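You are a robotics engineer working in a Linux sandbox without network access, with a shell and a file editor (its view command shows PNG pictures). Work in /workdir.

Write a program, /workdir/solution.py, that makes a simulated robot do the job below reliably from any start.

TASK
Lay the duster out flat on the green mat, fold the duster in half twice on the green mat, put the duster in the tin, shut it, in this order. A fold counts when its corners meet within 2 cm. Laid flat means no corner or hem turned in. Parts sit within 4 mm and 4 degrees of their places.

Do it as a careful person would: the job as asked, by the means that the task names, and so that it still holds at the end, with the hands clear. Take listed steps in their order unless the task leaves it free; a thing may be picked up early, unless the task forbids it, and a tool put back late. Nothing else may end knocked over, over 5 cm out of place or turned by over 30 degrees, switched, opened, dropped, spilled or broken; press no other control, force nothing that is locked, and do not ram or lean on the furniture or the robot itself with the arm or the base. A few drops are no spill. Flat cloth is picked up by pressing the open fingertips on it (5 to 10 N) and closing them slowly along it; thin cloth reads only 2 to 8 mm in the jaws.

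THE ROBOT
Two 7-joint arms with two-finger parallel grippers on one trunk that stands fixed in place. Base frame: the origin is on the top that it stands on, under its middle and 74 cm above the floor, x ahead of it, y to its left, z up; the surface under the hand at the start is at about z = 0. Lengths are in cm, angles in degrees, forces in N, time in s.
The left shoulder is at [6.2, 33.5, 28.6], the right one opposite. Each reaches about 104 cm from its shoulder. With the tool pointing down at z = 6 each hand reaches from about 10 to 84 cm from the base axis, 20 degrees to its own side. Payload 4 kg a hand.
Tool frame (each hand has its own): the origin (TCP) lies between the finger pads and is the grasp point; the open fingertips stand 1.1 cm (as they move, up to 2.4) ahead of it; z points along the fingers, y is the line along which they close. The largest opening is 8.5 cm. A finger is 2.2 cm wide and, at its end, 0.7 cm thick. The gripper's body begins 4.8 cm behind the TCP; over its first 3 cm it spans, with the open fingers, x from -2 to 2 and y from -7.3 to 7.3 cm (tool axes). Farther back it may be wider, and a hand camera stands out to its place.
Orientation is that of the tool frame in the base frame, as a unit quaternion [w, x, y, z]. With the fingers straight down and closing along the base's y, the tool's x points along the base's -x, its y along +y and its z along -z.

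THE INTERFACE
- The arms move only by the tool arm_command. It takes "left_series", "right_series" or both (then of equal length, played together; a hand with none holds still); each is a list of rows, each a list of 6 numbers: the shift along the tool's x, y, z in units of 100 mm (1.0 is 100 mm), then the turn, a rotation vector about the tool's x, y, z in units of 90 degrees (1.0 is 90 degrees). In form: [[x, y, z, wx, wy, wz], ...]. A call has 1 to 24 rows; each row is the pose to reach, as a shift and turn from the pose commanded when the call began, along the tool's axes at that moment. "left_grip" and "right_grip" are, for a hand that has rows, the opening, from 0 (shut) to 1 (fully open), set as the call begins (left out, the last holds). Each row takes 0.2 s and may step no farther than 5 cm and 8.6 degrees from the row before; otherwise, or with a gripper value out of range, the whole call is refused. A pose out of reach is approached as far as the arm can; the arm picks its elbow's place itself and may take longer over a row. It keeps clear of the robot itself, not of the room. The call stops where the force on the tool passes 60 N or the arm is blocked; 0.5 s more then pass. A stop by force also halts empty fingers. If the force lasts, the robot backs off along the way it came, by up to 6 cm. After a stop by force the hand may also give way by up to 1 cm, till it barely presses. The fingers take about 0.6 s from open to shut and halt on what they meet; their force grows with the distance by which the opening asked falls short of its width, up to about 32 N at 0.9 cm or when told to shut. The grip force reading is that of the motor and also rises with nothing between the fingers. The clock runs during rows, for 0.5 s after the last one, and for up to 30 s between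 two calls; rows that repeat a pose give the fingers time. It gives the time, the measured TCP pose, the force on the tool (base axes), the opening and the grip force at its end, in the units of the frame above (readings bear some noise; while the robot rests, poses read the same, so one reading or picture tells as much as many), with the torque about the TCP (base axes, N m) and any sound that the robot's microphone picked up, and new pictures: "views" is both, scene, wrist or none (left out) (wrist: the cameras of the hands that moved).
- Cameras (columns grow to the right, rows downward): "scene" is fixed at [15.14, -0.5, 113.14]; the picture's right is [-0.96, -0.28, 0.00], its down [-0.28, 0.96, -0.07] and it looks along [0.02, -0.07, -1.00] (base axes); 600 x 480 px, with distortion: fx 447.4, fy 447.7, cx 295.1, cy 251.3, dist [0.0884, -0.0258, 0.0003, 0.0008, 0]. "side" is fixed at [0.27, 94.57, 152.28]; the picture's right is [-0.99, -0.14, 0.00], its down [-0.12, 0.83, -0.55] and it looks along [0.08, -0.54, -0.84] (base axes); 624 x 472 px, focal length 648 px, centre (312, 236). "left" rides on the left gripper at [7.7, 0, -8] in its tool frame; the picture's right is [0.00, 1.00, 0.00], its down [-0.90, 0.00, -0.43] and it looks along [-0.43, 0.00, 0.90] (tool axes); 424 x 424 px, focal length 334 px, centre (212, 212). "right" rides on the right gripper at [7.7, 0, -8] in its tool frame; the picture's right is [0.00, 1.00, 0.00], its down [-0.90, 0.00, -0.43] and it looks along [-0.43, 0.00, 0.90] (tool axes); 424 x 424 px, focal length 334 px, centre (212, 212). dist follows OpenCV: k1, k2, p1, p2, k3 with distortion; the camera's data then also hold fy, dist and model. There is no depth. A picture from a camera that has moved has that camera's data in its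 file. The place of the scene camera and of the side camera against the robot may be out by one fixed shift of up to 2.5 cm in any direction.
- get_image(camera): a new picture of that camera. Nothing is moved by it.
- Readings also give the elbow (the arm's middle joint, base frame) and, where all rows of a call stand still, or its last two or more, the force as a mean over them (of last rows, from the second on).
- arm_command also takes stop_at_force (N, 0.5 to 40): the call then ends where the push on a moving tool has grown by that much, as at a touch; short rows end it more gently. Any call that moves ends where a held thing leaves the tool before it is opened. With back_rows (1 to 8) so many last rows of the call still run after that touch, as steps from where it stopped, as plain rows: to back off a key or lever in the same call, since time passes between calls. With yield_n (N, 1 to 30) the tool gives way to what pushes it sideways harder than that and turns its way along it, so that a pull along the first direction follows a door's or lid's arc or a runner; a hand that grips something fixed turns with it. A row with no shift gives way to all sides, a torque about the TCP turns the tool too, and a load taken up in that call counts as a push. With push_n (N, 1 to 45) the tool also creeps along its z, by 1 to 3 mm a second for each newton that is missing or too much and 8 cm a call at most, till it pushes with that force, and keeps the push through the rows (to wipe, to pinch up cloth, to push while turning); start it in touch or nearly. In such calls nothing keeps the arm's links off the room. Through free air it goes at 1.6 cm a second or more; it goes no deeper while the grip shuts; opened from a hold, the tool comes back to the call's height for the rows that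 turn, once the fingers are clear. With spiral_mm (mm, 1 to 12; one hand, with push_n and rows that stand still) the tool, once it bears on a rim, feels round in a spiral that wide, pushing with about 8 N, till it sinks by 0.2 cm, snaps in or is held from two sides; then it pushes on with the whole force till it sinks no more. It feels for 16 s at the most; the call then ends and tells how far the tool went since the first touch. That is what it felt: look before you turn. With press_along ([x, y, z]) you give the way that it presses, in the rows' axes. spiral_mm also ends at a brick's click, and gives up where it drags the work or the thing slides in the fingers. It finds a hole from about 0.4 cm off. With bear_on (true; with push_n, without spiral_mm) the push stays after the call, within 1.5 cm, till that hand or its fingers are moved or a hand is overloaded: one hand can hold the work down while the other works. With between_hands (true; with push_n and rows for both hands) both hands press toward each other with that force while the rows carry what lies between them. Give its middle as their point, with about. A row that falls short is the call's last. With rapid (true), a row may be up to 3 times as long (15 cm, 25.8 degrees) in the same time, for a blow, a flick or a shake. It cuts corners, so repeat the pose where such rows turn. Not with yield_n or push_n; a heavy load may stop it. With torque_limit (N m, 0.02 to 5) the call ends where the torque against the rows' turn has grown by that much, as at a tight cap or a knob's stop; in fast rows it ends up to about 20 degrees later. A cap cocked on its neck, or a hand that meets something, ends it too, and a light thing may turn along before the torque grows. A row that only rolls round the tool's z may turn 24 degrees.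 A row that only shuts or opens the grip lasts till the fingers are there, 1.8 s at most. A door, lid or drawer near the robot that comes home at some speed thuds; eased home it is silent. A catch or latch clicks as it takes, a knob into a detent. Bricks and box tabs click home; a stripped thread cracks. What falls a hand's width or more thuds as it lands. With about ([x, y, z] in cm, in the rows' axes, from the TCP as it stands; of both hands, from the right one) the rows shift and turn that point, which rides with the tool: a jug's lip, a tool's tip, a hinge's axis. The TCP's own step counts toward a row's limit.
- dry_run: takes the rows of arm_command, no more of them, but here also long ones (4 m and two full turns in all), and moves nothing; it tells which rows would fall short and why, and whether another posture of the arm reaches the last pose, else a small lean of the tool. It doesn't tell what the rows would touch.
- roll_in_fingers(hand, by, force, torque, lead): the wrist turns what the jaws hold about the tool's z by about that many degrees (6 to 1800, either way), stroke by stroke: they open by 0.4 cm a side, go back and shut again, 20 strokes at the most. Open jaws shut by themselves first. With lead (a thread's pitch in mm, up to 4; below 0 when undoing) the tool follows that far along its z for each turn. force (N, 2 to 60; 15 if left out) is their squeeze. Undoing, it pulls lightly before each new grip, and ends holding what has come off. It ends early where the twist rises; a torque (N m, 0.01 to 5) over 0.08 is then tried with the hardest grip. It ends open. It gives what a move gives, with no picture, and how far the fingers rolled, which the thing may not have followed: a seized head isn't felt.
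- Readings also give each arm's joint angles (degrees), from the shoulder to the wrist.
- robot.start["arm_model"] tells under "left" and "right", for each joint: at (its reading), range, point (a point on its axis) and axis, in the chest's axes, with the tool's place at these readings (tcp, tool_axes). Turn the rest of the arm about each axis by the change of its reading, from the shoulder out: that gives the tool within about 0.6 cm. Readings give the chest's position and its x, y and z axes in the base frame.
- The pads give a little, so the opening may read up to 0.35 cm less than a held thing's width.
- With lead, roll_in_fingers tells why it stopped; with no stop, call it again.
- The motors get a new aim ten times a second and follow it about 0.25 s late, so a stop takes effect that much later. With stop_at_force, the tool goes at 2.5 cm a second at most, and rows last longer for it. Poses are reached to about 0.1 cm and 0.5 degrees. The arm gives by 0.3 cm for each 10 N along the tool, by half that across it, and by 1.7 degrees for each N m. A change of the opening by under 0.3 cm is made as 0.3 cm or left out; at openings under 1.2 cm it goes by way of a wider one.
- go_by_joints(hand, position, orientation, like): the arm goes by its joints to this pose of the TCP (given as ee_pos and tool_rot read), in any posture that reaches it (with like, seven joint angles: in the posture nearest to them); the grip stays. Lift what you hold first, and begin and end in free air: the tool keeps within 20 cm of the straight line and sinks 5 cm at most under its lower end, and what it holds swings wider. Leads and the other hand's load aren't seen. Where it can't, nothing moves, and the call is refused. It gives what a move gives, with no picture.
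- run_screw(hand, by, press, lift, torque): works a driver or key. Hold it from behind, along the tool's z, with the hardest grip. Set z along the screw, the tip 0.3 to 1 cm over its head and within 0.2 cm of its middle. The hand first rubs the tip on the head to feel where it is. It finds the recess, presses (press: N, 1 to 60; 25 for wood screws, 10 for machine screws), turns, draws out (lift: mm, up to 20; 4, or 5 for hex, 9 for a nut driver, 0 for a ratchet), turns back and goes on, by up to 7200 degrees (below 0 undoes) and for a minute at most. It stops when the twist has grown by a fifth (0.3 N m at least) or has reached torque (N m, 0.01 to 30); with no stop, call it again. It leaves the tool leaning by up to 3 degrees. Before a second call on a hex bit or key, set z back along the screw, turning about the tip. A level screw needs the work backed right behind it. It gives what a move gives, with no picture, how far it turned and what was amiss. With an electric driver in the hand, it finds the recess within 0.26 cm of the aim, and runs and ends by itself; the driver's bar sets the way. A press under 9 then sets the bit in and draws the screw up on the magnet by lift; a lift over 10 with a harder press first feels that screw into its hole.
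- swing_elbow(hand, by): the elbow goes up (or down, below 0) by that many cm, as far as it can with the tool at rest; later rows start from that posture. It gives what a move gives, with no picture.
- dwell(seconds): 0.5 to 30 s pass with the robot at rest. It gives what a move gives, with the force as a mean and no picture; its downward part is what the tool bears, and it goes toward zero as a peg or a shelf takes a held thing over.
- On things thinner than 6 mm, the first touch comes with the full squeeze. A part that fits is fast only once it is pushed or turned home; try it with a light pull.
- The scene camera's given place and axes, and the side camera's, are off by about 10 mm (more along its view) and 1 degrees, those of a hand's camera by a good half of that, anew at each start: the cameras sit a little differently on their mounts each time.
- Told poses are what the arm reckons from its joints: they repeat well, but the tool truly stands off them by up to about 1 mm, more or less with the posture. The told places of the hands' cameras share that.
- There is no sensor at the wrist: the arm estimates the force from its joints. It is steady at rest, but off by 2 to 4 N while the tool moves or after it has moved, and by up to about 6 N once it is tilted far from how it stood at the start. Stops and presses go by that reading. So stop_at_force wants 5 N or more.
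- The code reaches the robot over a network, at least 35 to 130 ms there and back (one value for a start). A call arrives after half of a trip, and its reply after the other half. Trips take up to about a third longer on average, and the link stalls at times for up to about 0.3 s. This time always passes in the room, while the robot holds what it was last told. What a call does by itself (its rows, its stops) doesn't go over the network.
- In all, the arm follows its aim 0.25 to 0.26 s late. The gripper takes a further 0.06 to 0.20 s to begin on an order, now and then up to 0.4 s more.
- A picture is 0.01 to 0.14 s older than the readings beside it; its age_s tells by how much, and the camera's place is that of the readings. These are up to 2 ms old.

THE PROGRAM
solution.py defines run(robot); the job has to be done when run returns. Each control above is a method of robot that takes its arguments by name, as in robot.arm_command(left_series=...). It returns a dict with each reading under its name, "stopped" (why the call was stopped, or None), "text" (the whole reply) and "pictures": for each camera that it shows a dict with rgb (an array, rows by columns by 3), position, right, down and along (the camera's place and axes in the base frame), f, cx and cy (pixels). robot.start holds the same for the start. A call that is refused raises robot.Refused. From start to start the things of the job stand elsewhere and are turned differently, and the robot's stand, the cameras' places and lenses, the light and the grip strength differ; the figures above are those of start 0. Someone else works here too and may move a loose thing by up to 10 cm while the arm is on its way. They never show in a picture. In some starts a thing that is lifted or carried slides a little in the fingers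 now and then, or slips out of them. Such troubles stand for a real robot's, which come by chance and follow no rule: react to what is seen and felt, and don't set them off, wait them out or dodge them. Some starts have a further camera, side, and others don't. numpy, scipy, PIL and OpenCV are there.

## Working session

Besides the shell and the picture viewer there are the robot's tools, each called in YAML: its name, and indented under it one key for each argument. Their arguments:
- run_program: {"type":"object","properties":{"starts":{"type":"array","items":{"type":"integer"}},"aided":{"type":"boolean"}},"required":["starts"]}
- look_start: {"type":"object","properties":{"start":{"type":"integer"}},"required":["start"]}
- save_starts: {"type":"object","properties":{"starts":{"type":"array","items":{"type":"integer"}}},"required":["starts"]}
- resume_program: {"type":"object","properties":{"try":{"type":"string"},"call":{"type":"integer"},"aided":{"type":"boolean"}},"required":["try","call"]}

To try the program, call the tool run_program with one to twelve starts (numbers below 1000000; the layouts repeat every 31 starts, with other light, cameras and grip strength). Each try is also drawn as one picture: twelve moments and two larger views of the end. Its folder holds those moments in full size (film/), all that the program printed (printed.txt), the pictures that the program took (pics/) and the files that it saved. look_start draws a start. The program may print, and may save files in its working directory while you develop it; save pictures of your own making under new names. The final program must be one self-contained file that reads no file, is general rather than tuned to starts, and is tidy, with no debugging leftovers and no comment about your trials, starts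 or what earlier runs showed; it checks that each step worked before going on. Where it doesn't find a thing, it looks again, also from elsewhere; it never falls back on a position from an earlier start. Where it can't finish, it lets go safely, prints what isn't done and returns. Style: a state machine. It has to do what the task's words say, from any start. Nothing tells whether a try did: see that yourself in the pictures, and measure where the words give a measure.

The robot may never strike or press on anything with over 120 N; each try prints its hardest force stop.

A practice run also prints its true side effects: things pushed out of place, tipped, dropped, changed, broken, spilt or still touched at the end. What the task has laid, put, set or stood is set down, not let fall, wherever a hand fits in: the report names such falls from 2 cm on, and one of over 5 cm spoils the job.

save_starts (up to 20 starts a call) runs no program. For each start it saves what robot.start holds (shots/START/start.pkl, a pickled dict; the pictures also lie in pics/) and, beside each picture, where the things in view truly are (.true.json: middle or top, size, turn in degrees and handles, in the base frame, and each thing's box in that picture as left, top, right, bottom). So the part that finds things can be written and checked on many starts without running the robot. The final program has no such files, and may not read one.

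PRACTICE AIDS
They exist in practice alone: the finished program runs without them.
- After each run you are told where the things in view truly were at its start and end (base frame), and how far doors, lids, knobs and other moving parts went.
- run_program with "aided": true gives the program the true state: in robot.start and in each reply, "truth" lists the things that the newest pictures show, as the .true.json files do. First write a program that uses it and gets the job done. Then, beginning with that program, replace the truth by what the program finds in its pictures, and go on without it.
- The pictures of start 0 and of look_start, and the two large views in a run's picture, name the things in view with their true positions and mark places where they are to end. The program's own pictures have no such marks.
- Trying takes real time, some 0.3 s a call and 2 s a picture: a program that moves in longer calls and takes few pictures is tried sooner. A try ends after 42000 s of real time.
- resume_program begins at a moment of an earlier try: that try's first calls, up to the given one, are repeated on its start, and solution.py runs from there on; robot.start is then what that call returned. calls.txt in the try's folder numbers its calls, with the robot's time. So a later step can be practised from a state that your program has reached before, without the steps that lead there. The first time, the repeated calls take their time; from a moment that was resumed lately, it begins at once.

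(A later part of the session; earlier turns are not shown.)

```bash
cd /workdir; cat dev/hands.py
```

```text
# ---------------------------------------------------------------- taking hold of cloth

# How far in from the edge the fingers stand, their opening and push, by how much the ridge that they gather is
# turned from the inward direction, and how far along that ridge they are set off. Two fingers on the cloth gather
# its top layer alone; to gather all, one stands on the mat beside it, lower by the layers' thickness. The hand may be
# turned by up to the leeway where it lacks room.
Pinch = namedtuple("Pinch", "depth opening push askew aside layers leeway", defaults=[0, 0.0, 0.0, 24])
ON_TOP = Pinch(3.0, 3.6, 7.5)
AT_HEM = Pinch(2.0, 3.6, 7.5)
AT_CORNER = Pinch(1.7, 4.0, 7.0, 45, 3.7, leeway=10)
AT_CREASE = Pinch(1.1, 3.6, 7.5, 90, 0.0, 0.25)
AT_PACKET = Pinch(1.7, 5.7, 15.0, 90, 0.0, 0.6)
PRESSING = Pinch(4.0, 0.6, 5.0, leeway=66)
LEANS = np.array([pose((0, 0), 0, 0, lean, toward) for lean in (12, 26) for toward in range(0, 360, 45)] + [0 * UP])
# The hand that takes an edge by its faces: how far it reaches in, its opening, its tilt about the edge, its lean along
# it, and its roll while it goes in under the raised corner.
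SCOOP_DEPTH, SCOOP_OPENING, SCOOP_TILT, SCOOP_LEAN, SCOOP_ROLL = 3.5, 7.0, -45.0, 15.0, 32.0
# How far from the crease it goes in, where it closes to a slot that combs the layers out, and where it grips them.
SCOOP_ENTRY, COMB_START, COMB_END, COMB_SLOT = 4.8, 6.8, 10.0, 0.42
# The hand that raises the corner: how far from the crease it pinches, and how it turns and leans to make way.
RAISE_ASIDE, RAISE_TURN, RAISE_LEAN = 0.9, -25.0, np.array([34.0, -14.0])
# Its distance from the edge and from the crease, its height, and the share of that turn and lean.
RAISE_PATH = ((2.8, 1.1, 2.5, 0.3), (3.3, 1.5, 4.3, 0.65), (4.0, 2.0, 6.0, 1))
LOWER_PATH = ((3.3, 1.6, 4.6, 1), (2.8, 1.1, 2.6, 1))
LEAVE_PATH = ((5, 0.5, 5.5, 1), (9, -1, 12, 0.7))


def edge_on(place, z, inward, opening, tilt, roll=0.0):
    """The pose of the right hand, tilted about an edge, that has its outer fingertip at a place and height."""
    along, way = np.r_[unit(inward - 90), 0], np.r_[unit(inward), 0]
    turns = Rot.from_rotvec([-tilt * along, SCOOP_LEAN * way, roll * UP[:3]], degrees=True)
    side, across, body = (turns[0] * turns[1] * turns[2]).apply([along, way, UP[:3]])
    drawn_back = FINGER_LINK - np.sqrt(FINGER_LINK**2 - max(opening / 2 - FINGER, 0)**2)
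    middle = np.r_[place, z] + opening / 2 * across - drawn_back * body
    p = pose(middle, middle[2], 0, np.degrees(np.arccos(body[2])), heading(body))
    p[3] = heading(lean_matrix(p[None])[0].T @ side)
    return unwound("right", p)


class Hands:
    """The ways in which a hand takes, carries and lets go of cloth."""

    def __init__(self, arms, eyes, scene):
        self.arms, self.eyes, self.scene = arms, eyes, scene
        self.wary = True

    def options(self, hand, tip, pinch, later=()):
        """Poses with both fingertips level for a pinch at a tip, the best first, and their costs.

        later holds the (place, turn) pairs that the hand is to go on to.
        """
        axis = tip.inward + pinch.askew
        spot = tip.place + pinch.depth * unit(tip.inward) + pinch.aside * unit(axis)
        twists = np.linspace(-pinch.leeway, pinch.leeway, 5 if pinch.leeway > 10 else 3)
        side, twist, lean = np.array(list(product((0, 180), twists, range(-22, 33, 6)))).T
        heights = 0.3 + self.scene.support(spot) + 1.1 * np.sin(np.radians(abs(lean)))
        poses = unwound(hand, [pose(spot, z, axis + s + t, l, axis + t) for z, s, t, l in zip(heights, side, twist, lean)])
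        room = np.minimum(room_for(hand, poses, self.arms.boxes), room_for(hand, poses + 9 * UP, self.arms.boxes) + 1)
        cost = (twist / max(pinch.leeway, 24))**2 + (lean / 14)**2 + (pinch.aside > 0) * (np.minimum(lean, 0) / 6)**2
        cost = cost + 2 * np.maximum(1.5 - room, 0)**2
        for (xy, turn), yaw in product(later, np.unique(poses[:, 3])):
            ends = pose(xy, 2.5, yaw + turn) + LEANS
            cramped = max(2 - room_for(hand, ends, self.arms.boxes).max(), 0)
            cost[poses[:, 3] == yaw] += (roll_excess(hand, xy, yaw + turn) / 8)**2 + cramped**2 / 2
        return poses[cost.argsort()], np.sort(cost)

    def nearer_hand(self, tip, pinch, later, rather):
        """The hand that can best work alone at a tip, its pose there and the cost of that."""
        best = {hand: [column[0] for column in self.options(hand, tip, pinch, later)] for hand in HANDS}
        hand = min(HANDS, key=lambda h: best[h][1] + 2 * (h != rather))
        return hand, *best[hand]

    def hover(self, hand, p, opening):
        """Takes the hand over pose p, with its camera nearly above the fingertips' place, and looks."""
        over = np.array([p + pose(-back * unit(p[3]), 11, 0) for back in (5, 2.5, 0)])
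        room = room_for(hand, over, self.arms.boxes, self.arms.balls(OTHER[hand]))
        self.arms.travel(hand, over[np.minimum(room, 1.5).argmax()], grip={hand: opening})
        return Outline([self.eyes.snap(hand, close=True)], p[:2], 9)

    def compare(self, close, outline):
        """Gives a step up if the duster has been moved since it was planned, but not twice running."""
        self.wary = not (self.wary and close.differs(outline))
        if not self.wary:
            raise Trouble("the duster is not where it was")

    def take(self, hand, p, tip, pinch, outline):
        """Looks again at a tip of the outline and pinches the cloth there."""
        for attempt in range(3):
            close = self.hover(hand, p, pinch.opening)
            again = close.tip_near(tip.place, 2.5) if tip.quality > 0 else None
            if again is not None:
                p = p + pose(again.place - tip.place, 0, 0)
                tip = again
            elif attempt == 0 and not self.arms.holds(OTHER[hand]):
                self.compare(close, outline)
            if self.arms.pinch(hand, p, pinch.opening, pinch.push + attempt):
                return
            self.back_off(hand, p, tip.inward, pinch.opening)
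            p, pinch = p + pose(0.8 * unit(tip.inward), 0, 0), pinch._replace(opening=pinch.opening + 0.5)
        raise Trouble("the duster does not come into the fingers")

    def take_layers(self, hand, inside, inward, pinch, outline, thick=0.0):
        """Pinches all layers at a fold, which lies straight outward from a place inside the outline.

        The first two pinches are kept only if they are at least so thick.
        """
        def upon(seen):
            spot = seen.rim_toward(inside, inward + 180) + pinch.depth * unit(inward)
            tilt = np.degrees(pinch.layers / (pinch.opening + FINGER))
            return unwound(hand, pose(spot, 0.5, inward - 90, tilt, inward + 180))

        p = upon(outline)
        for attempt in range(4):
            close = self.hover(hand, p, pinch.opening)
            if attempt == 0:
                self.compare(close, outline)
            p = upon(close) if close.area > 20 else p
            least = max(0.7 * pinch.layers - 0.13, thick * (attempt < 2))
            if self.arms.pinch(hand, p, pinch.opening, pinch.push, inward) and self.arms.width(hand) > least:
                return
            self.back_off(hand, p, inward, pinch.opening)
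            pinch = pinch._replace(depth=pinch.depth + 0.1, opening=pinch.opening + 0.2)
        raise Trouble("the duster does not come into the fingers")

    def back_off(self, hand, p, inward, opening):
        """Lets go after a pinch at pose p, stroking outward what it has pushed in."""
        self.arms.hold([hand], 2, grip={hand: opening})
        self.arms.move({hand: [p + UP, p + pose(-2 * unit(inward), 1, 0), p + 6 * UP]}, step=1.5)

    def scoop(self, outline, shape):
        """Takes all layers at a shape's near edge by their faces; gives the place on that edge where it holds them.

        The left hand raises the crease's corner. The right goes in beneath it and slides along under the edge.
        """
        def reaching(aside, depth=SCOOP_DEPTH, z=1.3, opening=SCOOP_OPENING, tilt=SCOOP_TILT, roll=0):
            return edge_on(corner + depth * way + aside * side, z, shape.yaw, opening, tilt, roll)

        def raising(path):
            return [np.r_[corner + depth * way + aside * side, z, yaw + share * RAISE_TURN, share * RAISE_LEAN @ shape.axes()]
                    for depth, aside, z, share in path]

        def close(aside, *widths):
            for width in widths:
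                arms.play({"right": np.tile(reaching(aside, opening=max(width, 0.3)), (3, 1))}, grip={"right": width})

        arms, (way, side) = self.arms, shape.axes()
        corner = outline.rim_toward(shape.at(0, COMB_END - FOLDED / 2), shape.yaw + 180) - COMB_END * side
        entry = [reaching(SCOOP_ENTRY, depth, z, tilt=tilt, roll=SCOOP_ROLL)
                 for depth, z, tilt in ((-13, 9, -12), (-4, 2.5, -38), (-1.5, 1.3, SCOOP_TILT), (SCOOP_DEPTH, 1.3, SCOOP_TILT))]
        arms.travel("right", entry[0], grip={"right": SCOOP_OPENING})
        self.take_layers("left", corner + 6 * way + RAISE_ASIDE * side, shape.yaw, AT_CREASE, outline)
        yaw, aside = arms.where("left")[3], COMB_END
        self.make_sure(arms.move({"left": raising(RAISE_PATH)}, step=1.0, turn=4), "left")
        under = (arms.move({"right": entry[1:3]}, step=2.0, stop_at_force=15)
                 and arms.move({"right": entry[3]}, step=1.0, stop_at_force=15))
        slide = [reaching((SCOOP_ENTRY + COMB_START) / 2, roll=0.6 * SCOOP_ROLL), reaching(COMB_START, roll=7)]
        arms.move({"left": raising(LOWER_PATH), "right": slide if under else entry[0]}, step=0.8, turn=4)
        if under:
            close(COMB_START, 4.5, 2.5, 1.2, COMB_SLOT)
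            arms.move({"right": reaching(aside, opening=COMB_SLOT)}, step=0.6, stop_at_force=8)
            aside += (arms.where("right") - reaching(aside, opening=COMB_SLOT))[:2] @ side
            close(aside, 0)
        arms.hold(["left"], 2, grip={"left": 2.4})
        arms.move({"left": raising(LEAVE_PATH)})
        self.scene.park("left")
        if not arms.holds("right") or arms.width("right") < 0.15:
            if under:
                close(aside, 2.5)
                away = [reaching(aside, depth, z, 2.5, tilt) for depth, z, tilt in ((-1, 1.5, -42), (-3, 5, -30), (-3, 11, 0))]
                arms.move({"right": away}, step=1.2)
            raise Trouble("the duster's edge does not come between the fingers")
        return corner + aside * side

    def make_sure(self, arrived, *hands):
        """Makes sure that hands which carry the duster have arrived and still hold it."""
        if not all(self.arms.holds(hand) for hand in hands):
            raise Trouble("the duster slipped out of the fingers")
        if not arrived:
            raise Trouble("the hands were stopped on their way")

    def carry(self, routes, step=2.5, **options):
        self.make_sure(self.arms.glide(routes, fixed_end=False, step=step, **options), *routes)

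    def lift(self, *hands):
        self.arms.glide({hand: self.arms.where(hand) + 10 * UP for hand in hands}, fixed_end=False)


class Pair:
    """Both hands holding the duster, on a line that runs from the right hand to the left."""

    def __init__(self, hands, tips, pinches, later):
        """Plans the grips; later holds, by hand, the (place, turn) pairs that it is to go on to."""
        self.hands, self.arms, self.tips, self.pinches = hands, hands.arms, tips, pinches
        self.along = nearest(heading(tips["left"].place - tips["right"].place), 45)
        (lefts, left_cost), (rights, right_cost) = (hands.options(h, tips[h], pinches[h], later[h]) for h in HANDS)
        i, k, apart = np.indices((10, 10, 3)).reshape(3, -1) * [[1], [1], [12]]
        leaning = rights[k] + np.outer(apart, pose((0, 0), 0, 0, 1, self.along + 180))
        gaps = [ball_gap(arm_balls("left", lefts[i] + z * UP), arm_balls("right", leaning)) for z in (0, 9)]
        cramped = np.maximum(1.5 - np.min(gaps + [room_for("right", leaning, self.arms.boxes) + 1], axis=0), 0)
        cost = left_cost[i] + right_cost[k] + 2 * cramped**2 + (apart / 16)**2
        best = cost.argmin()
        self.cost, self.apart, self.poses = cost[best], apart[best], {"left": lefts[i[best]], "right": rights[k[best]]}

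    def take(self, outline):
        arms = self.arms
        self.hands.scene.park("left")
        self.hands.take("right", self.poses["right"], self.tips["right"], self.pinches["right"], outline)
        self.hands.carry({"right": arms.where("right") + pose((0, 0), 0.4, 0, self.apart, self.along + 180)})
        self.hands.take("left", self.poses["left"], self.tips["left"], self.pinches["left"], outline)
        left, right = (arms.where(hand) for hand in HANDS)
        self.middle, self.span = (left + right)[:2] / 2, dist(left[:2], right[:2])
        self.along = nearest(heading((left - right)[:2]), self.along)
        self.yaws = {"left": left[3] - self.along, "right": right[3] - self.along}
        self.apart = np.clip(1.5 * (20 - self.span), 0, 16)

    def routes(self, stops):
        """Poses for stops of (middle, height, heading of the line, lean to its left)."""
        return {hand: [pose(middle + side * self.span / 2 * unit(along), z, along + self.yaws[hand], lean, along + 90)
                       + pose((0, 0), 0, 0, side * self.apart, along) for middle, z, along, lean in stops]
                for hand, side in (("left", 1), ("right", -1))}

    def go(self, stops, **options):
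        self.hands.carry(self.routes(stops), **options)
        self.middle, _, self.along, _ = stops[-1]

    def stretch(self, most):
        """Draws the hands apart till the cloth between them is taut."""
        goal = self.arms.where("left") + pose((most - self.span) * unit(self.along), 0, 0)
        self.arms.move({"left": goal}, step=0.35, stop_at_force=5)
        self.span = dist(*(self.arms.where(hand)[:2] for hand in HANDS))
        self.apart = np.clip(1.5 * (20 - self.span), 0, 16)

    def release(self, ahead=0.0):
        """Opens the fingers a little, strokes the freed edge down to the line's left and lifts the hands."""
        self.arms.hold(HANDS, 3, grip=dict.fromkeys(HANDS, 2.3))
        if ahead:
            way = unit(self.along + 90)
            self.arms.glide({hand: [self.arms.where(hand) * (1 - UP) + pose(d * way, z, 0) for d, z in ((1.5, 1.0), (ahead, 0.7))]
                             for hand in HANDS}, fixed_end=False, step=1.2)
        self.hands.lift(*HANDS)
```

```bash
cd /workdir; cat dev/flat.py dev/fold.py
```

```text
# ---------------------------------------------------------------- laying flat

POSTS = (((6, 33), 4.7), ((0, 0), 5.4), ((6, -33), 4.7))
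# The edge that the fingers hold ends so far ahead of them.
FLOP = 4.5
# Distance before the end and height of the hands on their way down; the lower hem first skims the table.
LAY_PATH = ((32, 30), (31, 24.8), (26, 23.2), (21, 20), (15, 15), (8, 9), (2.5, 4.2), (0, 2.0))
# Places against the mat's middle, each with the height at which hanging cloth passes it.
DRAG_PATH = (((6, -22), 38), ((9, -10), 25), ((15, 1), 13), ((16.7, 15), 4.5))
# Distance outward and height of the hand that lifts a corner free and lays it back.
UNTUCK_PATH = ((0, 3), (7, 9), (9, 9), (7, 6.2), (3.5, 2.8), (1, 0.4))


def spare(sheet, mat):
    """How far (cm) a sheet lies inside the mat and off the robot's feet."""
    feet = [sheet.outside(np.array(centre)) - radius for centre, radius in POSTS]
    return min(0.5 - mat.outside(sheet.corners()).max(), *feet)


def resting_place(sheet, mat):
    """The place on the mat that has room for a sheet and takes the least turning."""
    def cost(v):
        room = min(spare(Rect(v[:2], v[2], sheet.size), mat), 1.5)
        return ((v[2] - sheet.yaw) / 40)**2 + dist(v[:2], sheet.centre) / 200 - room

    starts = [np.r_[mat.centre, sheet.yaw + turn] for turn in (-30, 0, 30)]
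    fits = [minimize(cost, v, method="Nelder-Mead", options={"initial_simplex": v + np.eye(4, 3) * 3, "xatol": 0.05})
            for v in starts]
    v = min(fits, key=lambda fit: fit.fun).x
    return Rect(v[:2], v[2], sheet.size)


class Spreader:
    """Opens the duster and places it on the mat."""

    def __init__(self, hands):
        self.hands, self.arms, self.scene = hands, hands.arms, hands.scene

    def trail(self, hand, inward, hanging):
        """Draws the cloth that one hand holds over the mat, so that it trails behind and opens."""
        start = self.arms.where(hand)
        route, place, facing = [start + UP * max((38 if hanging else 4) - start[2], 0)], start[:2], inward
        for spot, z in DRAG_PATH[0 if hanging else 1:]:
            spot = self.scene.mat.at(*spot)
            facing = nearest(heading(place - spot) if len(route) > hanging else self.scene.mat.yaw - 105, facing)
            yaw = start[3] + facing - inward
            route.append(pose(spot, z if hanging else 4.5, yaw + roll_excess(hand, spot, yaw)))
            place = spot
        self.hands.carry({hand: route + [route[-1] + pose(3.5 * unit(facing), -3.3, 0)]})
        self.arms.hold([hand], 2, grip={hand: 3.0})
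        self.hands.lift(hand)

    def untuck(self, outline):
        """Lifts the heap behind its front corner, so that what is turned under there hangs free, and lays it back."""
        spot = outline.inset(self.scene.mat.yaw + 55, 3.3)
        inward = heading(outline.centre - spot)
        tip = Tip(spot - ON_TOP.depth * unit(inward), inward, 0)
        hand, p, _ = self.hands.nearer_hand(tip, ON_TOP, (), "left")
        self.scene.park(OTHER[hand])
        self.hands.take(hand, p, tip, ON_TOP, outline)
        self.hands.carry({hand: [self.arms.where(hand) + pose(-out * unit(inward), z, 0) for out, z in UNTUCK_PATH]}, step=2.0)
        self.arms.hold([hand], 2, grip={hand: 3.0})
        self.hands.lift(hand)
        self.scene.duster = outline.centre - 6 * unit(inward)

    def drag(self, outline, attempt):
        """Takes the duster by one point and trails it: flat where it lies before the mat, else hanging."""
        mat, tin = self.scene.mat, self.scene.tin
        way = unit(mat.yaw + 75)
        tips = outline.tips + [outline.farthest(heading(way) + turn) for turn in (0, -90, 180, 90)]
        hanging = attempt > 1 or (outline.centre - mat.centre) @ way > -10 or tin.outside(outline.rim).min() < 0.5
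        if tin.outside(outline.centre) < 0:
            tips = [Tip(tin.centre - ON_TOP.depth * unit(tin.yaw), tin.yaw, 0)]
            self.scene.mind(self.scene.lid)
        plans = []
        for tip in tips:
            later = [(mat.at(*DRAG_PATH[-1][0]), nearest(mat.yaw - 97 - tip.inward, 0))]
            hand, p, cost = self.hands.nearer_hand(tip, ON_TOP, later, "left")
            plans.append((cost - 3 * tip.quality - (0 if hanging else tip.place @ way), hand, p, tip))
        plans.sort(key=lambda plan: plan[0])
        _, hand, p, tip = plans[attempt % 2 if hanging and len(plans) > 1 else 0]
        self.scene.park(OTHER[hand])
        self.hands.take(hand, p, tip, ON_TOP, outline)
        self.trail(hand, tip.inward, hanging)
        self.scene.mind(tin, self.scene.lid)
        self.scene.duster = mat.at(11, -2)

    def plan_lay(self, outline, gentle, skip):
        """A pair of tips to lift the duster by: the best but for skip, or None if there is none."""
        tips = outline.tips + [outline.farthest(direction) for direction in range(0, 360, 45)]
        lines = []
        for right, left in product(tips, repeat=2):
            line = left.place - right.place
            along, length = nearest(heading(line), 45), np.linalg.norm(line)
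            if 12 < length < SIDE + 2 and -55 < along < 130:
                side = np.sign(cross(line, outline.centre - right.place))
                askew = nearest(np.array([right.inward - side * 45, left.inward - side * 135]), along) - along
                merit = (right.quality + 0.1) * (left.quality + 0.1) * np.exp(-askew @ askew / 60**2)
                whole_hem = 0.15 + np.exp(-((outline.between(right.place, left.place) - HEM) / 2.2)**2)
                merit *= whole_hem * min(length / SIDE, 1)**2 * (1 if side > 0 else 0.4)
                lines.append((merit, along, {"left": left, "right": right}))
        plans = []
        for merit, along, tips in sorted(lines, key=lambda line: -line[0])[:8]:
            pinches, later, sheet = {}, {}, self.laying_place()
            for hand, side in zip(HANDS, (1, -1)):
                off = nearest(along + 90 + side * 90 - tips[hand].inward, 0)
                square = tips[hand].quality > 0.3 and 15 < abs(off) < 85 and not gentle
                pinches[hand] = AT_CORNER._replace(askew=45 * np.sign(off)) if square else ON_TOP._replace(askew=off)
                later[hand] = [(sheet.at(side * (12.8 - pinches[hand].aside), SIDE / 2), sheet.yaw - along + off - pinches[hand].askew)]
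            pair = Pair(self.hands, tips, pinches, later)
            if pair.cost < 14:
                plans.append((merit * np.exp(-pair.cost / 8), pair))
        return sorted(plans, key=lambda plan: -plan[0])[skip % len(plans)][1] if plans else None

    def laying_place(self):
        """Where both hands have room to lay the duster down: over the mat's far edge."""
        return Rect(self.scene.mat.at(8, -3.5), self.scene.mat.yaw + 14, SIDE)

    def lay(self, outline, pair):
        """Lifts the duster by two tips till it hangs, stretches it and trails it down."""
        sheet, along = self.laying_place(), pair.along
        pair.take(outline)
        taut = SIDE - 0.8 - sum(pinch.aside for pinch in pair.pinches.values())
        pair.span = min(pair.span, taut - 4)
        pair.go([(pair.middle, 5, pair.along, 0)])
        for hand in HANDS:
            pair.yaws[hand] += nearest(along - pair.tips[hand].inward - pair.pinches[hand].askew, 0, 180) + pair.along - along
        stops = [(sheet.at(0, SIDE / 2 - FLOP - before), z, sheet.yaw, 0) for before, z in LAY_PATH]
        pair.go([(pair.middle, 20, pair.along, 0), (sheet.at(2, -12), 34, sheet.yaw, 0)])
        pair.stretch(taut)
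        pair.go(stops[:1])
        pair.go(stops[1:], step=1.8)
        pair.release(5.0)
        self.scene.duster = sheet.centre

    def tug(self, outline, tip, shift, turn=0.0, curl=0.0, depth=PRESSING.depth):
        """Slides a tip along under the pressing fingertips, then strokes outward over what curls up there."""
        arms, end = self.arms, tip.place + shift + depth * unit(tip.inward + turn)
        hand, p, _ = self.hands.nearer_hand(tip, PRESSING._replace(depth=depth), [(end, turn)], "right")
        self.scene.park(OTHER[hand])
        self.hands.compare(self.hands.hover(hand, p, PRESSING.opening), outline)
        push = arms.bear_on(hand, p, PRESSING.opening, PRESSING.push) + PRESSING.push
        rows = arms.steer({hand: turned(arms.where(hand), end, turn)}, fixed_end=False)
        arms.press(hand, arms.trace(rows, 0.9, 6)[hand], push)
        if curl:
            raised = arms.where(hand) + 0.75 * UP
            stroke = arms.trace({hand: [raised, raised - pose((depth + curl) * unit(tip.inward), 0, 0)]}, 0.9)
            arms.play({hand: stroke[hand][:1 + np.cumprod(arms.margin(stroke)[1:] > 0.8).sum()]})
        self.hands.lift(hand)
        self.scene.duster = outline.centre + shift / 2

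    def smooth(self, outline, sheet, tips, skip):
        """Draws the duster out where it falls shortest, at a corner or at the middle of a side.

        A ridge or a curl is drawn out at its own end. What is tucked under unrolls when the other end is drawn away.
        """
        plain = np.array([tip.quality for tip in tips])
        plain = np.r_[plain, (plain + np.roll(plain, 1)) / 2]
        tips = tips + [Tip(outline.rim_toward(outline.centre, way), way + 180, 0) for way in sheet.yaw + np.arange(0, 360, 90)]
        short = np.repeat([DIAGONAL, SIDE], 4) / 2 - [dist(tip.place, outline.centre) for tip in tips]
        opposite = [2, 3, 0, 1, 6, 7, 4, 5]
        across = short + short[opposite]
        tucked = (across > 2.8) & (np.minimum(plain, plain[opposite]) < 0.5)
        costs = [self.hands.nearer_hand(tip, PRESSING, (), "right")[2] / 4 + 0.3 * unit(tip.inward)[1] for tip in tips]
        k = np.argsort(costs - across - np.where(tucked, 2 * plain, short / 2))[skip % len(tips)]
        unrolling = tucked[k] and plain[k] > plain[opposite[k]]
        pull, curl = (across[k] + 1.5, 0) if unrolling else (across[k], np.clip(across[k], 0.5, 3))
        self.tug(outline, tips[k], -pull * unit(tips[k].inward), curl=curl)

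    def rub_out(self, outline, tip, depth):
        """Unrolls a corner whose very tip is turned under: rubs it inward, then draws it out by the freed tip."""
        way = 2.8 * unit(tip.inward)
        self.tug(outline, tip, way, depth=depth)
        self.tug(outline, Tip(tip.place + way / 2, tip.inward, 0), -1.2 * way, depth=1.2)

    def place(self, outline, sheet, tips):
        """Slides the flat duster wholly onto the mat, by the corner that has the longest way out."""
        goal = resting_place(sheet, self.scene.mat)
        shifts = goal.corners() - [tip.place for tip in tips]
        k = np.argmin([shift @ unit(tip.inward) - np.linalg.norm(shift) / 2 for shift, tip in zip(shifts, tips)])
        self.tug(outline, tips[k], shifts[k], goal.yaw - sheet.yaw)


# ---------------------------------------------------------------- folding

# Distance before the end, height and lean of the hands while they lay the hanging halves down.
DRAPE_PATH = ((19.7, 15, 15), (18.4, 12.9, 15), (14.4, 11.7, 15), (10, 9.4, 17), (5, 5.3, 21), (0, 1.0, 25))
# Where the hands end that, against the mat's middle.
DRAPE_END = np.array([15.0, -1.9])
# Share of the way, height as a share of it, and tilt of the hand that takes one end of the strip over to the other.
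FLIP_PATH = ((0.03, 0.12, -39), (0.18, 0.3, -25), (0.5, 0.41, -5), (0.75, 0.35, 8), (0.95, 0.2, 12), (1, 0.05, 13))
# Distance, height and tilt of the open hand that then strokes the end down and leaves.
FLIP_STROKE = ((-0.5, 2.0, 8), (1.0, 1.7, 2), (3.8, 1.5, 0), (3.8, 5, 0), (0, 12, 0))
# How far short of the other end it lets go.
FLIP_SHORT = 4.8


def fold_sheet(hands, outline, tips):
    """Lifts the duster along its middle line, turns it by a quarter and lays the hanging halves down together."""
    mat = hands.scene.mat
    corners = np.array([tip.place for tip in tips])
    near, *_, far = sorted((corners + np.roll(corners, 1, 0)) / 2, key=lambda middle: middle @ unit(mat.yaw))
    along = heading(far - near)
    near, far = (outline.rim_toward((near + far) / 2, along + turn) for turn in (180, 0))
    later = {hand: [(mat.at(*DRAPE_END + [0, side * SIDE / 2]), mat.yaw + 90 - along)] for hand, side in zip(HANDS, (1, -1))}
    pair = Pair(hands, {"right": Tip(near, along, 0), "left": Tip(far, along + 180, 0)}, dict.fromkeys(HANDS, AT_HEM), later)
    pair.take(outline)
    pair.go([(pair.middle, 15, pair.along, 0), (mat.at(*DRAPE_END - [9, 0]), 15, mat.yaw + 50, -5)])
    pair.go([(mat.at(*DRAPE_END - [before, 0]), z, mat.yaw + 90, -lean) for before, z, lean in DRAPE_PATH], step=2.0)
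    pair.release()
    hands.scene.duster = mat.at(*DRAPE_END - [5, 0])


def straighten_strip(spreader, outline, strip):
    """Draws out the end of the strip's crease that falls shortest."""
    ends = [(outline.farthest(strip.yaw + turn).place, strip.at(*strip.size * [side, -1] / 2), strip.yaw + turn + 180)
            for side, turn in ((1, -45), (-1, -135))]
    place, corner, inward = max(ends, key=lambda end: dist(*end[:2]))
    spreader.tug(outline, Tip(place, inward, 0), corner - place, curl=0.5)


def fold_strip(hands, outline, strip):
    """Takes the right end of the once folded duster over onto its left end."""
    arms, way = hands.arms, strip.yaw
    near = hands.scoop(outline, strip)
    start, end = near + SCOOP_DEPTH * unit(way), outline.rim_toward(near + FOLDED * unit(way), way) - FLIP_SHORT * unit(way)
    route = [edge_on(start + share * (end - start), 1.1 + z * dist(start, end), way, 0.3, tilt) for share, z, tilt in FLIP_PATH]
    hands.make_sure(arms.move({"right": route}, step=1.5, turn=5), "right")
    arms.hold(["right"], 3, grip={"right": 3.4})
    arms.move({"right": [edge_on(end + d * unit(way), z, way, 3.4, tilt) for d, z, tilt in FLIP_STROKE]}, step=1.2)
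    hands.scene.duster = strip.centre + SIDE / 4 * unit(way)
```

```bash
cd /workdir; cat dev/arms.py dev/tin.py
```

```text
# ---------------------------------------------------------------- arms

MIRROR = {"left": np.ones(7), "right": np.array([-1, 1, -1, 1, -1, 1, -1])}
JOINT_LIMITS = np.array([175, 126, 175, 145, 175, 117, 175])
ELBOW_ROOM = 14.0
SWING_HEIGHT = 16.0


class Trouble(Exception):
    """A step did not go as planned."""


class Arms:
    """Moves both hands through poses given in the base frame."""

    def __init__(self, robot):
        self.robot, self.reading = robot, robot.start
        self.boxes, self.shut = [], dict.fromkeys(HANDS, False)

    def tcp(self, hand):
        w, x, y, z = self.reading[hand + "_tool_rot"]
        return np.array(self.reading[hand + "_ee_pos"], float), Rot.from_quat([x, y, z, w]).as_matrix()

    def width(self, hand):
        return self.reading[hand + "_grip_width"]

    def holds(self, hand):
        """Whether the fingers are shut on something."""
        return self.shut[hand] and self.width(hand) > 0.015

    def force(self, hand):
        return np.array(self.reading[hand + "_wrist_force"], float)

    def angles(self, hand):
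        return self.reading[hand + "_joint angles"] * MIRROR[hand]

    def where(self, hand):
        """The hand's pose, with its yaw counted the way the last joint has turned."""
        place, rot = self.tcp(hand)
        p = pose(place + TCP_TO_TIP * rot[:, 2], place[2] + TCP_TO_TIP * rot[2, 2], 0,
                 np.degrees(np.arccos(np.clip(-rot[2, 2], -1, 1))), heading(-rot[:, 2]))
        p[3] = heading((lean_matrix(p[None])[0].T @ rot)[:, 0])
        p[3] += 360 * np.round((posture(hand, p)[0][0, 6] - self.angles(hand)[6]) / 360)
        return p

    def balls(self, hand):
        return arm_balls(hand, self.where(hand), self.reading[hand + "_elbow"])

    def trace(self, routes, step=3.5, turn=7.5):
        """Evenly spaced poses from where the hands are through their waypoints."""
        ways = {h: [self.where(h)] + list(np.atleast_2d(r)) for h, r in routes.items()}
        legs = max(map(len, ways.values()))
        ways = np.array([w + w[-1:] * (legs - len(w)) for w in ways.values()])
        rows = []
        for a, b in zip(ways.swapaxes(0, 1)[:-1], ways.swapaxes(0, 1)[1:]):
            lean = np.linalg.norm(np.vstack([a, b])[:, 4:], axis=1).max()
            spin = np.linalg.norm((b - a)[:, 3:], axis=1).max() * (1 + lean / 220)
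            shift = np.linalg.norm((b - a)[:, :3], axis=1).max() + TCP_TO_TIP * np.radians(spin) / 2
            n = int(np.ceil(max(shift / step, spin / turn, 1)))
            rows += [a + (b - a) * k / n for k in range(1, n + 1)]
        return dict(zip(routes, np.array(rows).swapaxes(0, 1)))

    def series(self, hand, poses):
        place, rot = self.tcp(hand)
        places, rots = frames(poses)
        turns = Rot.from_matrix(rot.T @ rots).as_rotvec(degrees=True)
        return np.c_[(places - place) @ rot / 10, turns / 90].tolist()

    def play(self, rows, grip=None, views="none", **options):
        """Runs rows of poses, in as many calls as they need; False if a call was stopped."""
        count = len(next(iter(rows.values())))
        self.shut.update({h: opening == 0 for h, opening in (grip or {}).items()})
        for part in np.array_split(np.arange(count), -(-count // 24)):
            call = {h + "_series": self.series(h, r[part]) for h, r in rows.items()}
            call.update({h + "_grip": opening / FULL_OPENING for h, opening in (grip or {}).items()})
            self.reading = self.robot.arm_command(views=views if part[-1] == count - 1 else "none", **call, **options)
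            stopped = self.reading["stopped"] or ""
            self.shut.update({h: False for h in rows if "thing left the tool" in stopped and h + " hand" in stopped})
            if stopped or "out of reach" in self.reading["text"]:
                return False
        return True

    def move(self, routes, step=3.5, turn=7.5, **options):
        return self.play(self.trace(routes, step, turn), **options)

    def hold(self, hands, rows, **options):
        return self.play({h: np.tile(self.where(h), (rows, 1)) for h in hands}, **options)

    def margin(self, rows):
        """Smallest gap (cm) along rows of poses; near joint limits count as small gaps."""
        balls = {h: arm_balls(h, rows[h]) if h in rows else self.balls(h) for h in HANDS}
        gaps = [ball_gap(balls["left"], balls["right"])]
        for hand, poses in rows.items():
            gaps += [clearance(hand, poses, self.boxes), 1 + joint_margin(hand, poses) / 3]
        return np.min(gaps, axis=0)

    def steer(self, routes, fixed_end=True, step=2.5):
        """Poses along the routes, with the hands leaned and turned where they lack room."""
        plain = {h: np.vstack([self.where(h), r]) for h, r in self.trace(routes, step, 7.5).items()}
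        rows = dict(plain)
        for mind_other in (False, True):
            for hand in rows:
                other = arm_balls(OTHER[hand], rows[OTHER[hand]]) if OTHER[hand] in rows else self.balls(OTHER[hand])
                if OTHER[hand] in rows and not mind_other:
                    other = None
                if room_for(hand, rows[hand], self.boxes, other)[2:].min(initial=np.inf) < SAFE_GAP - 0.7:
                    rows[hand] = swerve(hand, plain[hand], self.boxes, other, fixed_end)
        return {h: r[1:] for h, r in rows.items()}

    def set_posture(self, hand, p):
        """Takes the arm to pose p with its elbow straight up."""
        place, rot = frames(p)
        angles = posture(hand, p)[0][0] * MIRROR[hand]
        x, y, z, w = Rot.from_matrix(rot[0]).as_quat()
        self.reading = self.robot.go_by_joints(hand=hand, position=place[0].tolist(),
                                               orientation=[float(w), float(x), float(y), float(z)],
                                               like=angles.tolist())

    def touch(self, hand, p, force=5):
        """Lowers a hand toward pose p till it meets something; False if it meets nothing."""
        return not self.move({hand: p}, step=0.5, stop_at_force=force)

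    def press(self, hand, poses, push, **options):
        """Runs rows of poses with the hand pushing straight down."""
        return self.play({hand: np.array(poses)}, push_n=float(np.clip(push, 2, 40)),
                         press_along=(-self.tcp(hand)[1][2]).tolist(), **options)

    def bear_on(self, hand, p, opening, push):
        """Sets the fingertips on what lies at pose p; gives the force reading that stands for no push."""
        self.move({hand: [p + 4 * UP, p + UP]}, step=2.5, grip={hand: opening})
        zero = np.clip(self.force(hand)[2], -1, 4)
        self.touch(hand, p - 1.6 * UP)
        self.press(hand, [self.where(hand)] * 2, zero + push)
        return zero

    def pinch(self, hand, p, opening, push, inward=None):
        """Presses the open fingertips down at pose p and closes them along what they stand on.

        If inward is given, the finger on that side pins the layers and the other pushes their edges up to it.
        """
        def close(width, force, shift):
            self.press(hand, [self.where(hand) + pose(shift, 0, 0)] * 3, zero + force, grip={hand: width})

        zero, across, stages = self.bear_on(hand, p, opening, push), np.zeros(2), 1
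        if inward is not None:
            across, stages = unit(inward), round((opening - 1.4) / 0.7)
        for width in np.linspace(opening, 1.4, stages + 1)[1:]:
            close(width, push, across * (opening - 1.4) / stages / 2)
        close(0.5, 4, 0.3 * across)
        close(0, 3, 0.15 * unit(p[3]))
        self.hold([hand], 1)
        self.move({hand: self.where(hand) + 0.6 * UP})
        return self.holds(hand)

    def glide(self, routes, fixed_end=True, step=3.5, **options):
        """Moves along routes with the hands leaned as they need; a way without room is refused."""
        rows = self.trace(self.steer(routes, fixed_end, step), 4.4, 7.9)
        if self.margin(rows)[2:].min(initial=np.inf) < -1.0:
            raise Trouble("there is no room for the arms")
        return self.play(rows, **options)

    def strain(self, hand, poses):
        """Whether the elbow would come near a wall along poses, and whether it would stray from being straight up."""
        angles, elbows = foresee(hand, self.angles(hand), poses)
        _, lift, roll, *_ = angles[-1]
        return (min(box.gap(elbows).min() for box in self.boxes) < ELBOW_ROOM,
                abs(roll) > np.clip(25 + 1.5 * lift, 25, 70) or (abs(angles) > JOINT_LIMITS - 2).any())

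    def swing(self, hand, goal, **options):
        """Takes an empty hand to a pose by the arm's joints, which sets the elbow straight again."""
        def room(stops):
            centres, radii = swept_balls(hand, np.vstack([self.angles(hand), posture(hand, stops)[0]]))
            gaps = [(box.gap(centres) - radii).min() for box in self.boxes]
            return min(2.0, *gaps, *room_for(hand, stops, self.boxes, self.balls(OTHER[hand]))[:-1])

        start = self.where(hand)
        if start[2] < SWING_HEIGHT - 1:
            self.glide({hand: start + UP * (SWING_HEIGHT - start[2])}, fixed_end=False)
        end = goal + UP * max(SWING_HEIGHT - goal[2], 0)
        middle = (self.where(hand) + end) / 2
        stops = max([[end]] + [[middle + pose((x, 0), z, 0), end] for z in (4, 14) for x in (0, 8, -8)], key=room)
        if room(stops) < 0:
            return False
        try:
            for stop in stops:
                self.set_posture(hand, stop)
        except self.robot.Refused:
            return False
        return self.glide({hand: goal}, **options)

    def way(self, hand, goal, height=11.0):
        """Rows from a hand to a pose, over what stands on the table and round the robot."""
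        start = self.where(hand)
        near = dist(start[:2], goal[:2]) < 7
        rise, drop = (p + UP * max(0 if near else height - p[2], 0) for p in (start, goal))
        middle, best = (rise + drop) / 2, None
        for x, y, z in ((0, 0, 0), (10, 0, 6), (20, 0, 8), (10, -12, 6), (10, 12, 6), (0, 0, 16)):
            route = [rise, middle + [x, y, z, 0, 0, 0], drop, goal]
            route = [b for a, b in zip([start] + route, route) if dist(a, b) > 0.01] or [goal]
            rows = self.trace(self.steer({hand: route}, step=4.0), 4.4, 7.9)
            gaps = self.margin(rows)
            merit = gaps[1:].min(initial=SAFE_GAP) - min(gaps[0], gaps[-1], SAFE_GAP)
            if best is None or merit > best[0]:
                best = merit, rows if gaps[1:].min(initial=SAFE_GAP) > -1.0 else None
            if merit > -1.2:
                break
        return best[1]

    def travel(self, hand, goal, **options):
        """Takes an empty hand to a pose."""
        rows = self.way(hand, goal)
        if rows and not any(self.strain(hand, rows[hand])) and self.play(rows, **options):
            return
        if not self.swing(hand, goal, **options):
            rows = self.way(hand, goal)
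            if not rows or self.strain(hand, rows[hand])[0] or not self.play(rows, **options):
                raise Trouble(f"the {hand} hand does not get through")


# ---------------------------------------------------------------- the tin

# Distance before the end, height and lean of the hand while it draws the hanging packet in over the tin's rim.
STOW_PATH = ((19, 19, 0), (18.5, 15, 0), (13, 13.5, 0), (8, 10, 0), (3, 5.8, -6), (0, 3, -14), (0, 1.6, -16))
KNOB_GRIP = 1.7
SEATED = 4.3


def free_place(tin, home, lid, zones):
    """The place nearest to home where the tin is out of some zones, and how much better it is than its own."""
    def overlap(box, other):
        return max(1 - min(other.outside(box.rim()).min(), box.outside(other.corners()).min()), 0)

    def cost(box):
        between = Rect((box.centre + tin.centre) / 2, (box.yaw + tin.yaw) / 2, TIN_SIDE)
        return (dist(box.centre, home.centre) + abs(box.yaw - yaw) / 6
                + 12 * sum(overlap(box, zone) for zone in zones)
                + 200 * (sum(overlap(box, solid) for solid in (lid, *ROOM[:2])) + overlap(between, lid)))

    yaw = nearest(home.yaw, tin.yaw, 90)
    shifts = product(range(-6, 25, 2), range(-26, 9, 2), (0, nearest(zones[0].yaw - yaw, 0, 90)))
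    best = min((Rect(home.centre + [x, y], yaw + turn, TIN_SIDE, TIN_HEIGHT) for x, y, turn in shifts), key=cost)
    return best, cost(tin) - cost(best)


def move_tin(arms, scene, goal):
    """Takes the tin by a wall and sets it down at goal."""
    hand, tin = "right", scene.tin
    turn, reach = goal.yaw - tin.yaw, (TIN_SIDE - TIN_WALL) / 2
    out = tin.yaw + np.repeat([0, 90, 180, 270], 2)
    poses = unwound(hand, [pose(tin.centre + reach * unit(a), 2.2, a + side) for a, side in zip(out, [90, -90] * 4)])
    ends = np.array([turned(p, goal.centre + reach * unit(a + turn), turn) for a, p in zip(out, poses)])
    room = np.minimum(room_for(hand, poses, ROOM), room_for(hand, ends, ROOM))
    best = (np.minimum(room, 5) - abs(poses[:, 3] - arms.where(hand)[3]) / 200).argmax()
    p, end = poses[best], ends[best]
    arms.travel(hand, p + 5 * UP, grip={hand: 3.6})
    if arms.move({hand: p}, step=1.0, stop_at_force=8):
        arms.hold([hand], 2, grip={hand: 0})
    if arms.holds(hand):
        arms.move({hand: [p + 1.2 * UP, end + 1.2 * UP]}, step=1.5, turn=5)
        arms.touch(hand, arms.where(hand) - 1.6 * UP, 6)
        tin.centre, tin.yaw = goal.centre + (arms.where(hand) - end)[:2], goal.yaw
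    arms.hold([hand], 2, grip={hand: 3.0})
    arms.move({hand: arms.where(hand) + 9 * UP})


def take_packet(hands, outline, packet):
    """Pinches the folded duster at the middle of its second fold; gives how much of it that takes up."""
    hands.scene.park("left")
    hands.take_layers("right", packet.centre, packet.yaw + 180, AT_PACKET, outline, thick=0.6)
    return AT_PACKET.depth + AT_PACKET.opening / 2


def stow_packet(hands, outline, packet):
    """Lifts the folded duster by its second fold and draws it into the tin."""
    def route(way):
        end = tin.centre + last * unit(way)
        return [pose(end - before * unit(way), z, way + grip, lean, way) for before, z, lean in STOW_PATH]

    scene, arms, tin, hand = hands.scene, hands.arms, hands.scene.tin, "right"
    last = min(FOLDED / 2 + 0.7 - take_packet(hands, outline, packet), 4.2)
    p = arms.where(hand)
    grip = nearest(90, p[3] - packet.yaw, 180)
    hands.carry({hand: [pose(p[:2] - back * unit(packet.yaw), z, p[3]) + [0, 0, 0, 0, *(share * p[4:])]
                        for back, z, share in ((1, 5, 0.7), (3, 11, 0.3), (3, 19, 0))]})
    scene.mind(scene.lid)
    scene.duster = tin.centre
    way = min(nearest(tin.yaw + np.arange(0, 360, 90), packet.yaw),
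              key=lambda way: ((way - packet.yaw) / 120)**2 + max(3 - room_for(hand, route(way), arms.boxes).min(), 0))
    for _ in range(3):
        way, aim = nearest(tin.yaw, way, 90), tin.centre
        hands.carry({hand: pose(aim - 4 * unit(way), 19, way + grip)})
        if scene.follow(tin, [hands.eyes.snap(hand)]) > 0.2 and dist(tin.centre, aim) < 2:
            break
    way = nearest(tin.yaw, way, 90)
    hands.carry({hand: route(way)[:2]})
    hands.carry({hand: route(way)[2:]}, step=1.2, stop_at_force=12)
    arms.move({hand: [arms.where(hand) + pose(1.2 * unit(way), 0.3, 0)] * 3}, grip={hand: arms.width(hand) + 2.4})
    hands.lift(hand)
    scene.mind(tin, scene.lid)


def lies_in_tin(sight, tin):
    """Whether the duster is seen inside the tin, with nothing of it on or over the rim."""
    chart = Chart([sight], "yellow", tin.centre, 16, 0.15, z=TIN_HEIGHT, blue_hides=False)
    depth = tin.outside(chart.xy[chart.mask])
    inside, over = ((depth < -TIN_WALL).sum() * chart.cell**2, (depth > -TIN_WALL / 2).sum() * chart.cell**2)
    return inside > 80 and over < 0.6


def take_knob(arms, scene, knob, above, yaws, goal, turn=0.0):
    """Comes down on the lid's knob from a height and grips it, with the hand that has most room up to goal."""
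    yaws, leans = np.array(list(product(yaws, range(-20, 21, 5)))).T
    heights = KNOB_GRIP + 1.1 * np.sin(np.radians(abs(leans)))
    plans = []
    for hand in HANDS:
        poses = unwound(hand, [pose(knob, z, yaw, lean, yaw) for z, yaw, lean in zip(heights, yaws, leans)])
        ends = np.array([turned(p, goal, turn) for p in poses]) + SEATED * UP
        room = np.min([room_for(hand, q, ROOM) for q in (poses, (poses + ends) / 2, ends)], axis=0)
        cost = (2 * np.maximum(2 - room, 0)**2 + (leans / 10)**2 + 3 * (hand == "left")
                + abs(poses[:, 3] - arms.where(hand)[3]) / 200)
        plans.append((cost.min(), hand, poses[cost.argmin()]))
    _, hand, p = min(plans, key=lambda plan: plan[0])
    scene.park(OTHER[hand])
    arms.travel(hand, p + above * UP, grip={hand: 5.6})
    if arms.touch(hand, p, 7):
        arms.move({hand: arms.where(hand) + 0.4 * UP})
    arms.hold([hand], 2, grip={hand: 0})
    if arms.width(hand) < 2:
        leave_knob(arms, hand)
        raise Trouble("the lid's knob does not come into the fingers")
    return hand


def leave_knob(arms, hand):
    arms.hold([hand], 2, grip={hand: 5.6})
    arms.move({hand: arms.where(hand) + 8 * UP})


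def set_lid_down(arms, hand, place, turn=0.0):
    """Takes the lid, if it is still held, to a free place and sets it down there."""
    lifted = arms.where(hand) * (1 - UP) + max(arms.where(hand)[2] + 1.5, KNOB_GRIP + SEATED + 3) * UP
    over = turned(lifted, place, turn)
    if arms.holds(hand) and arms.move({hand: [lifted, over]}, step=2.5, turn=5):
        arms.touch(hand, over * (1 - UP) + (KNOB_GRIP - 1.2) * UP, 9)


def put_lid_on(arms, scene):
    """Takes the lid by its knob and presses it onto the tin; True if it went home, else it is taken back."""
    tin, lid = scene.tin, scene.lid
    turn = nearest(tin.yaw - lid.yaw, 0, 90)
    hand = take_knob(arms, scene, lid.centre, 4, range(0, 360, 15), tin.centre, turn)
    start = arms.where(hand)
    seat = turned(start, tin.centre, turn) + SEATED * UP
    carried = arms.move({hand: [start + (SEATED + 1.8) * UP, seat + 1.8 * UP]}, step=2.5, turn=5)
    zero = np.clip(arms.force(hand)[2], -4, 4)
    home = carried and arms.touch(hand, seat - 0.9 * UP, 6) and abs(arms.where(hand)[2] - seat[2]) < 0.25
    if home:
        arms.press(hand, [arms.where(hand)] * 3, zero + 10)
    else:
        set_lid_down(arms, hand, lid.centre, -turn)
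    leave_knob(arms, hand)
    return home


def take_lid_off(arms, scene, knob):
    """Takes a lid that lies askew on the tin, or leans on it, back to where it lay before."""
    tin = scene.tin
    slope = heading([tin.outside(knob + step) - tin.outside(knob - step) for step in np.eye(2)])
    hand = take_knob(arms, scene, knob, 9, slope + np.add.outer([0, 180], [-15, 0, 15]).ravel(), scene.lid.centre)
    set_lid_down(arms, hand, scene.lid.centre)
    leave_knob(arms, hand)
```

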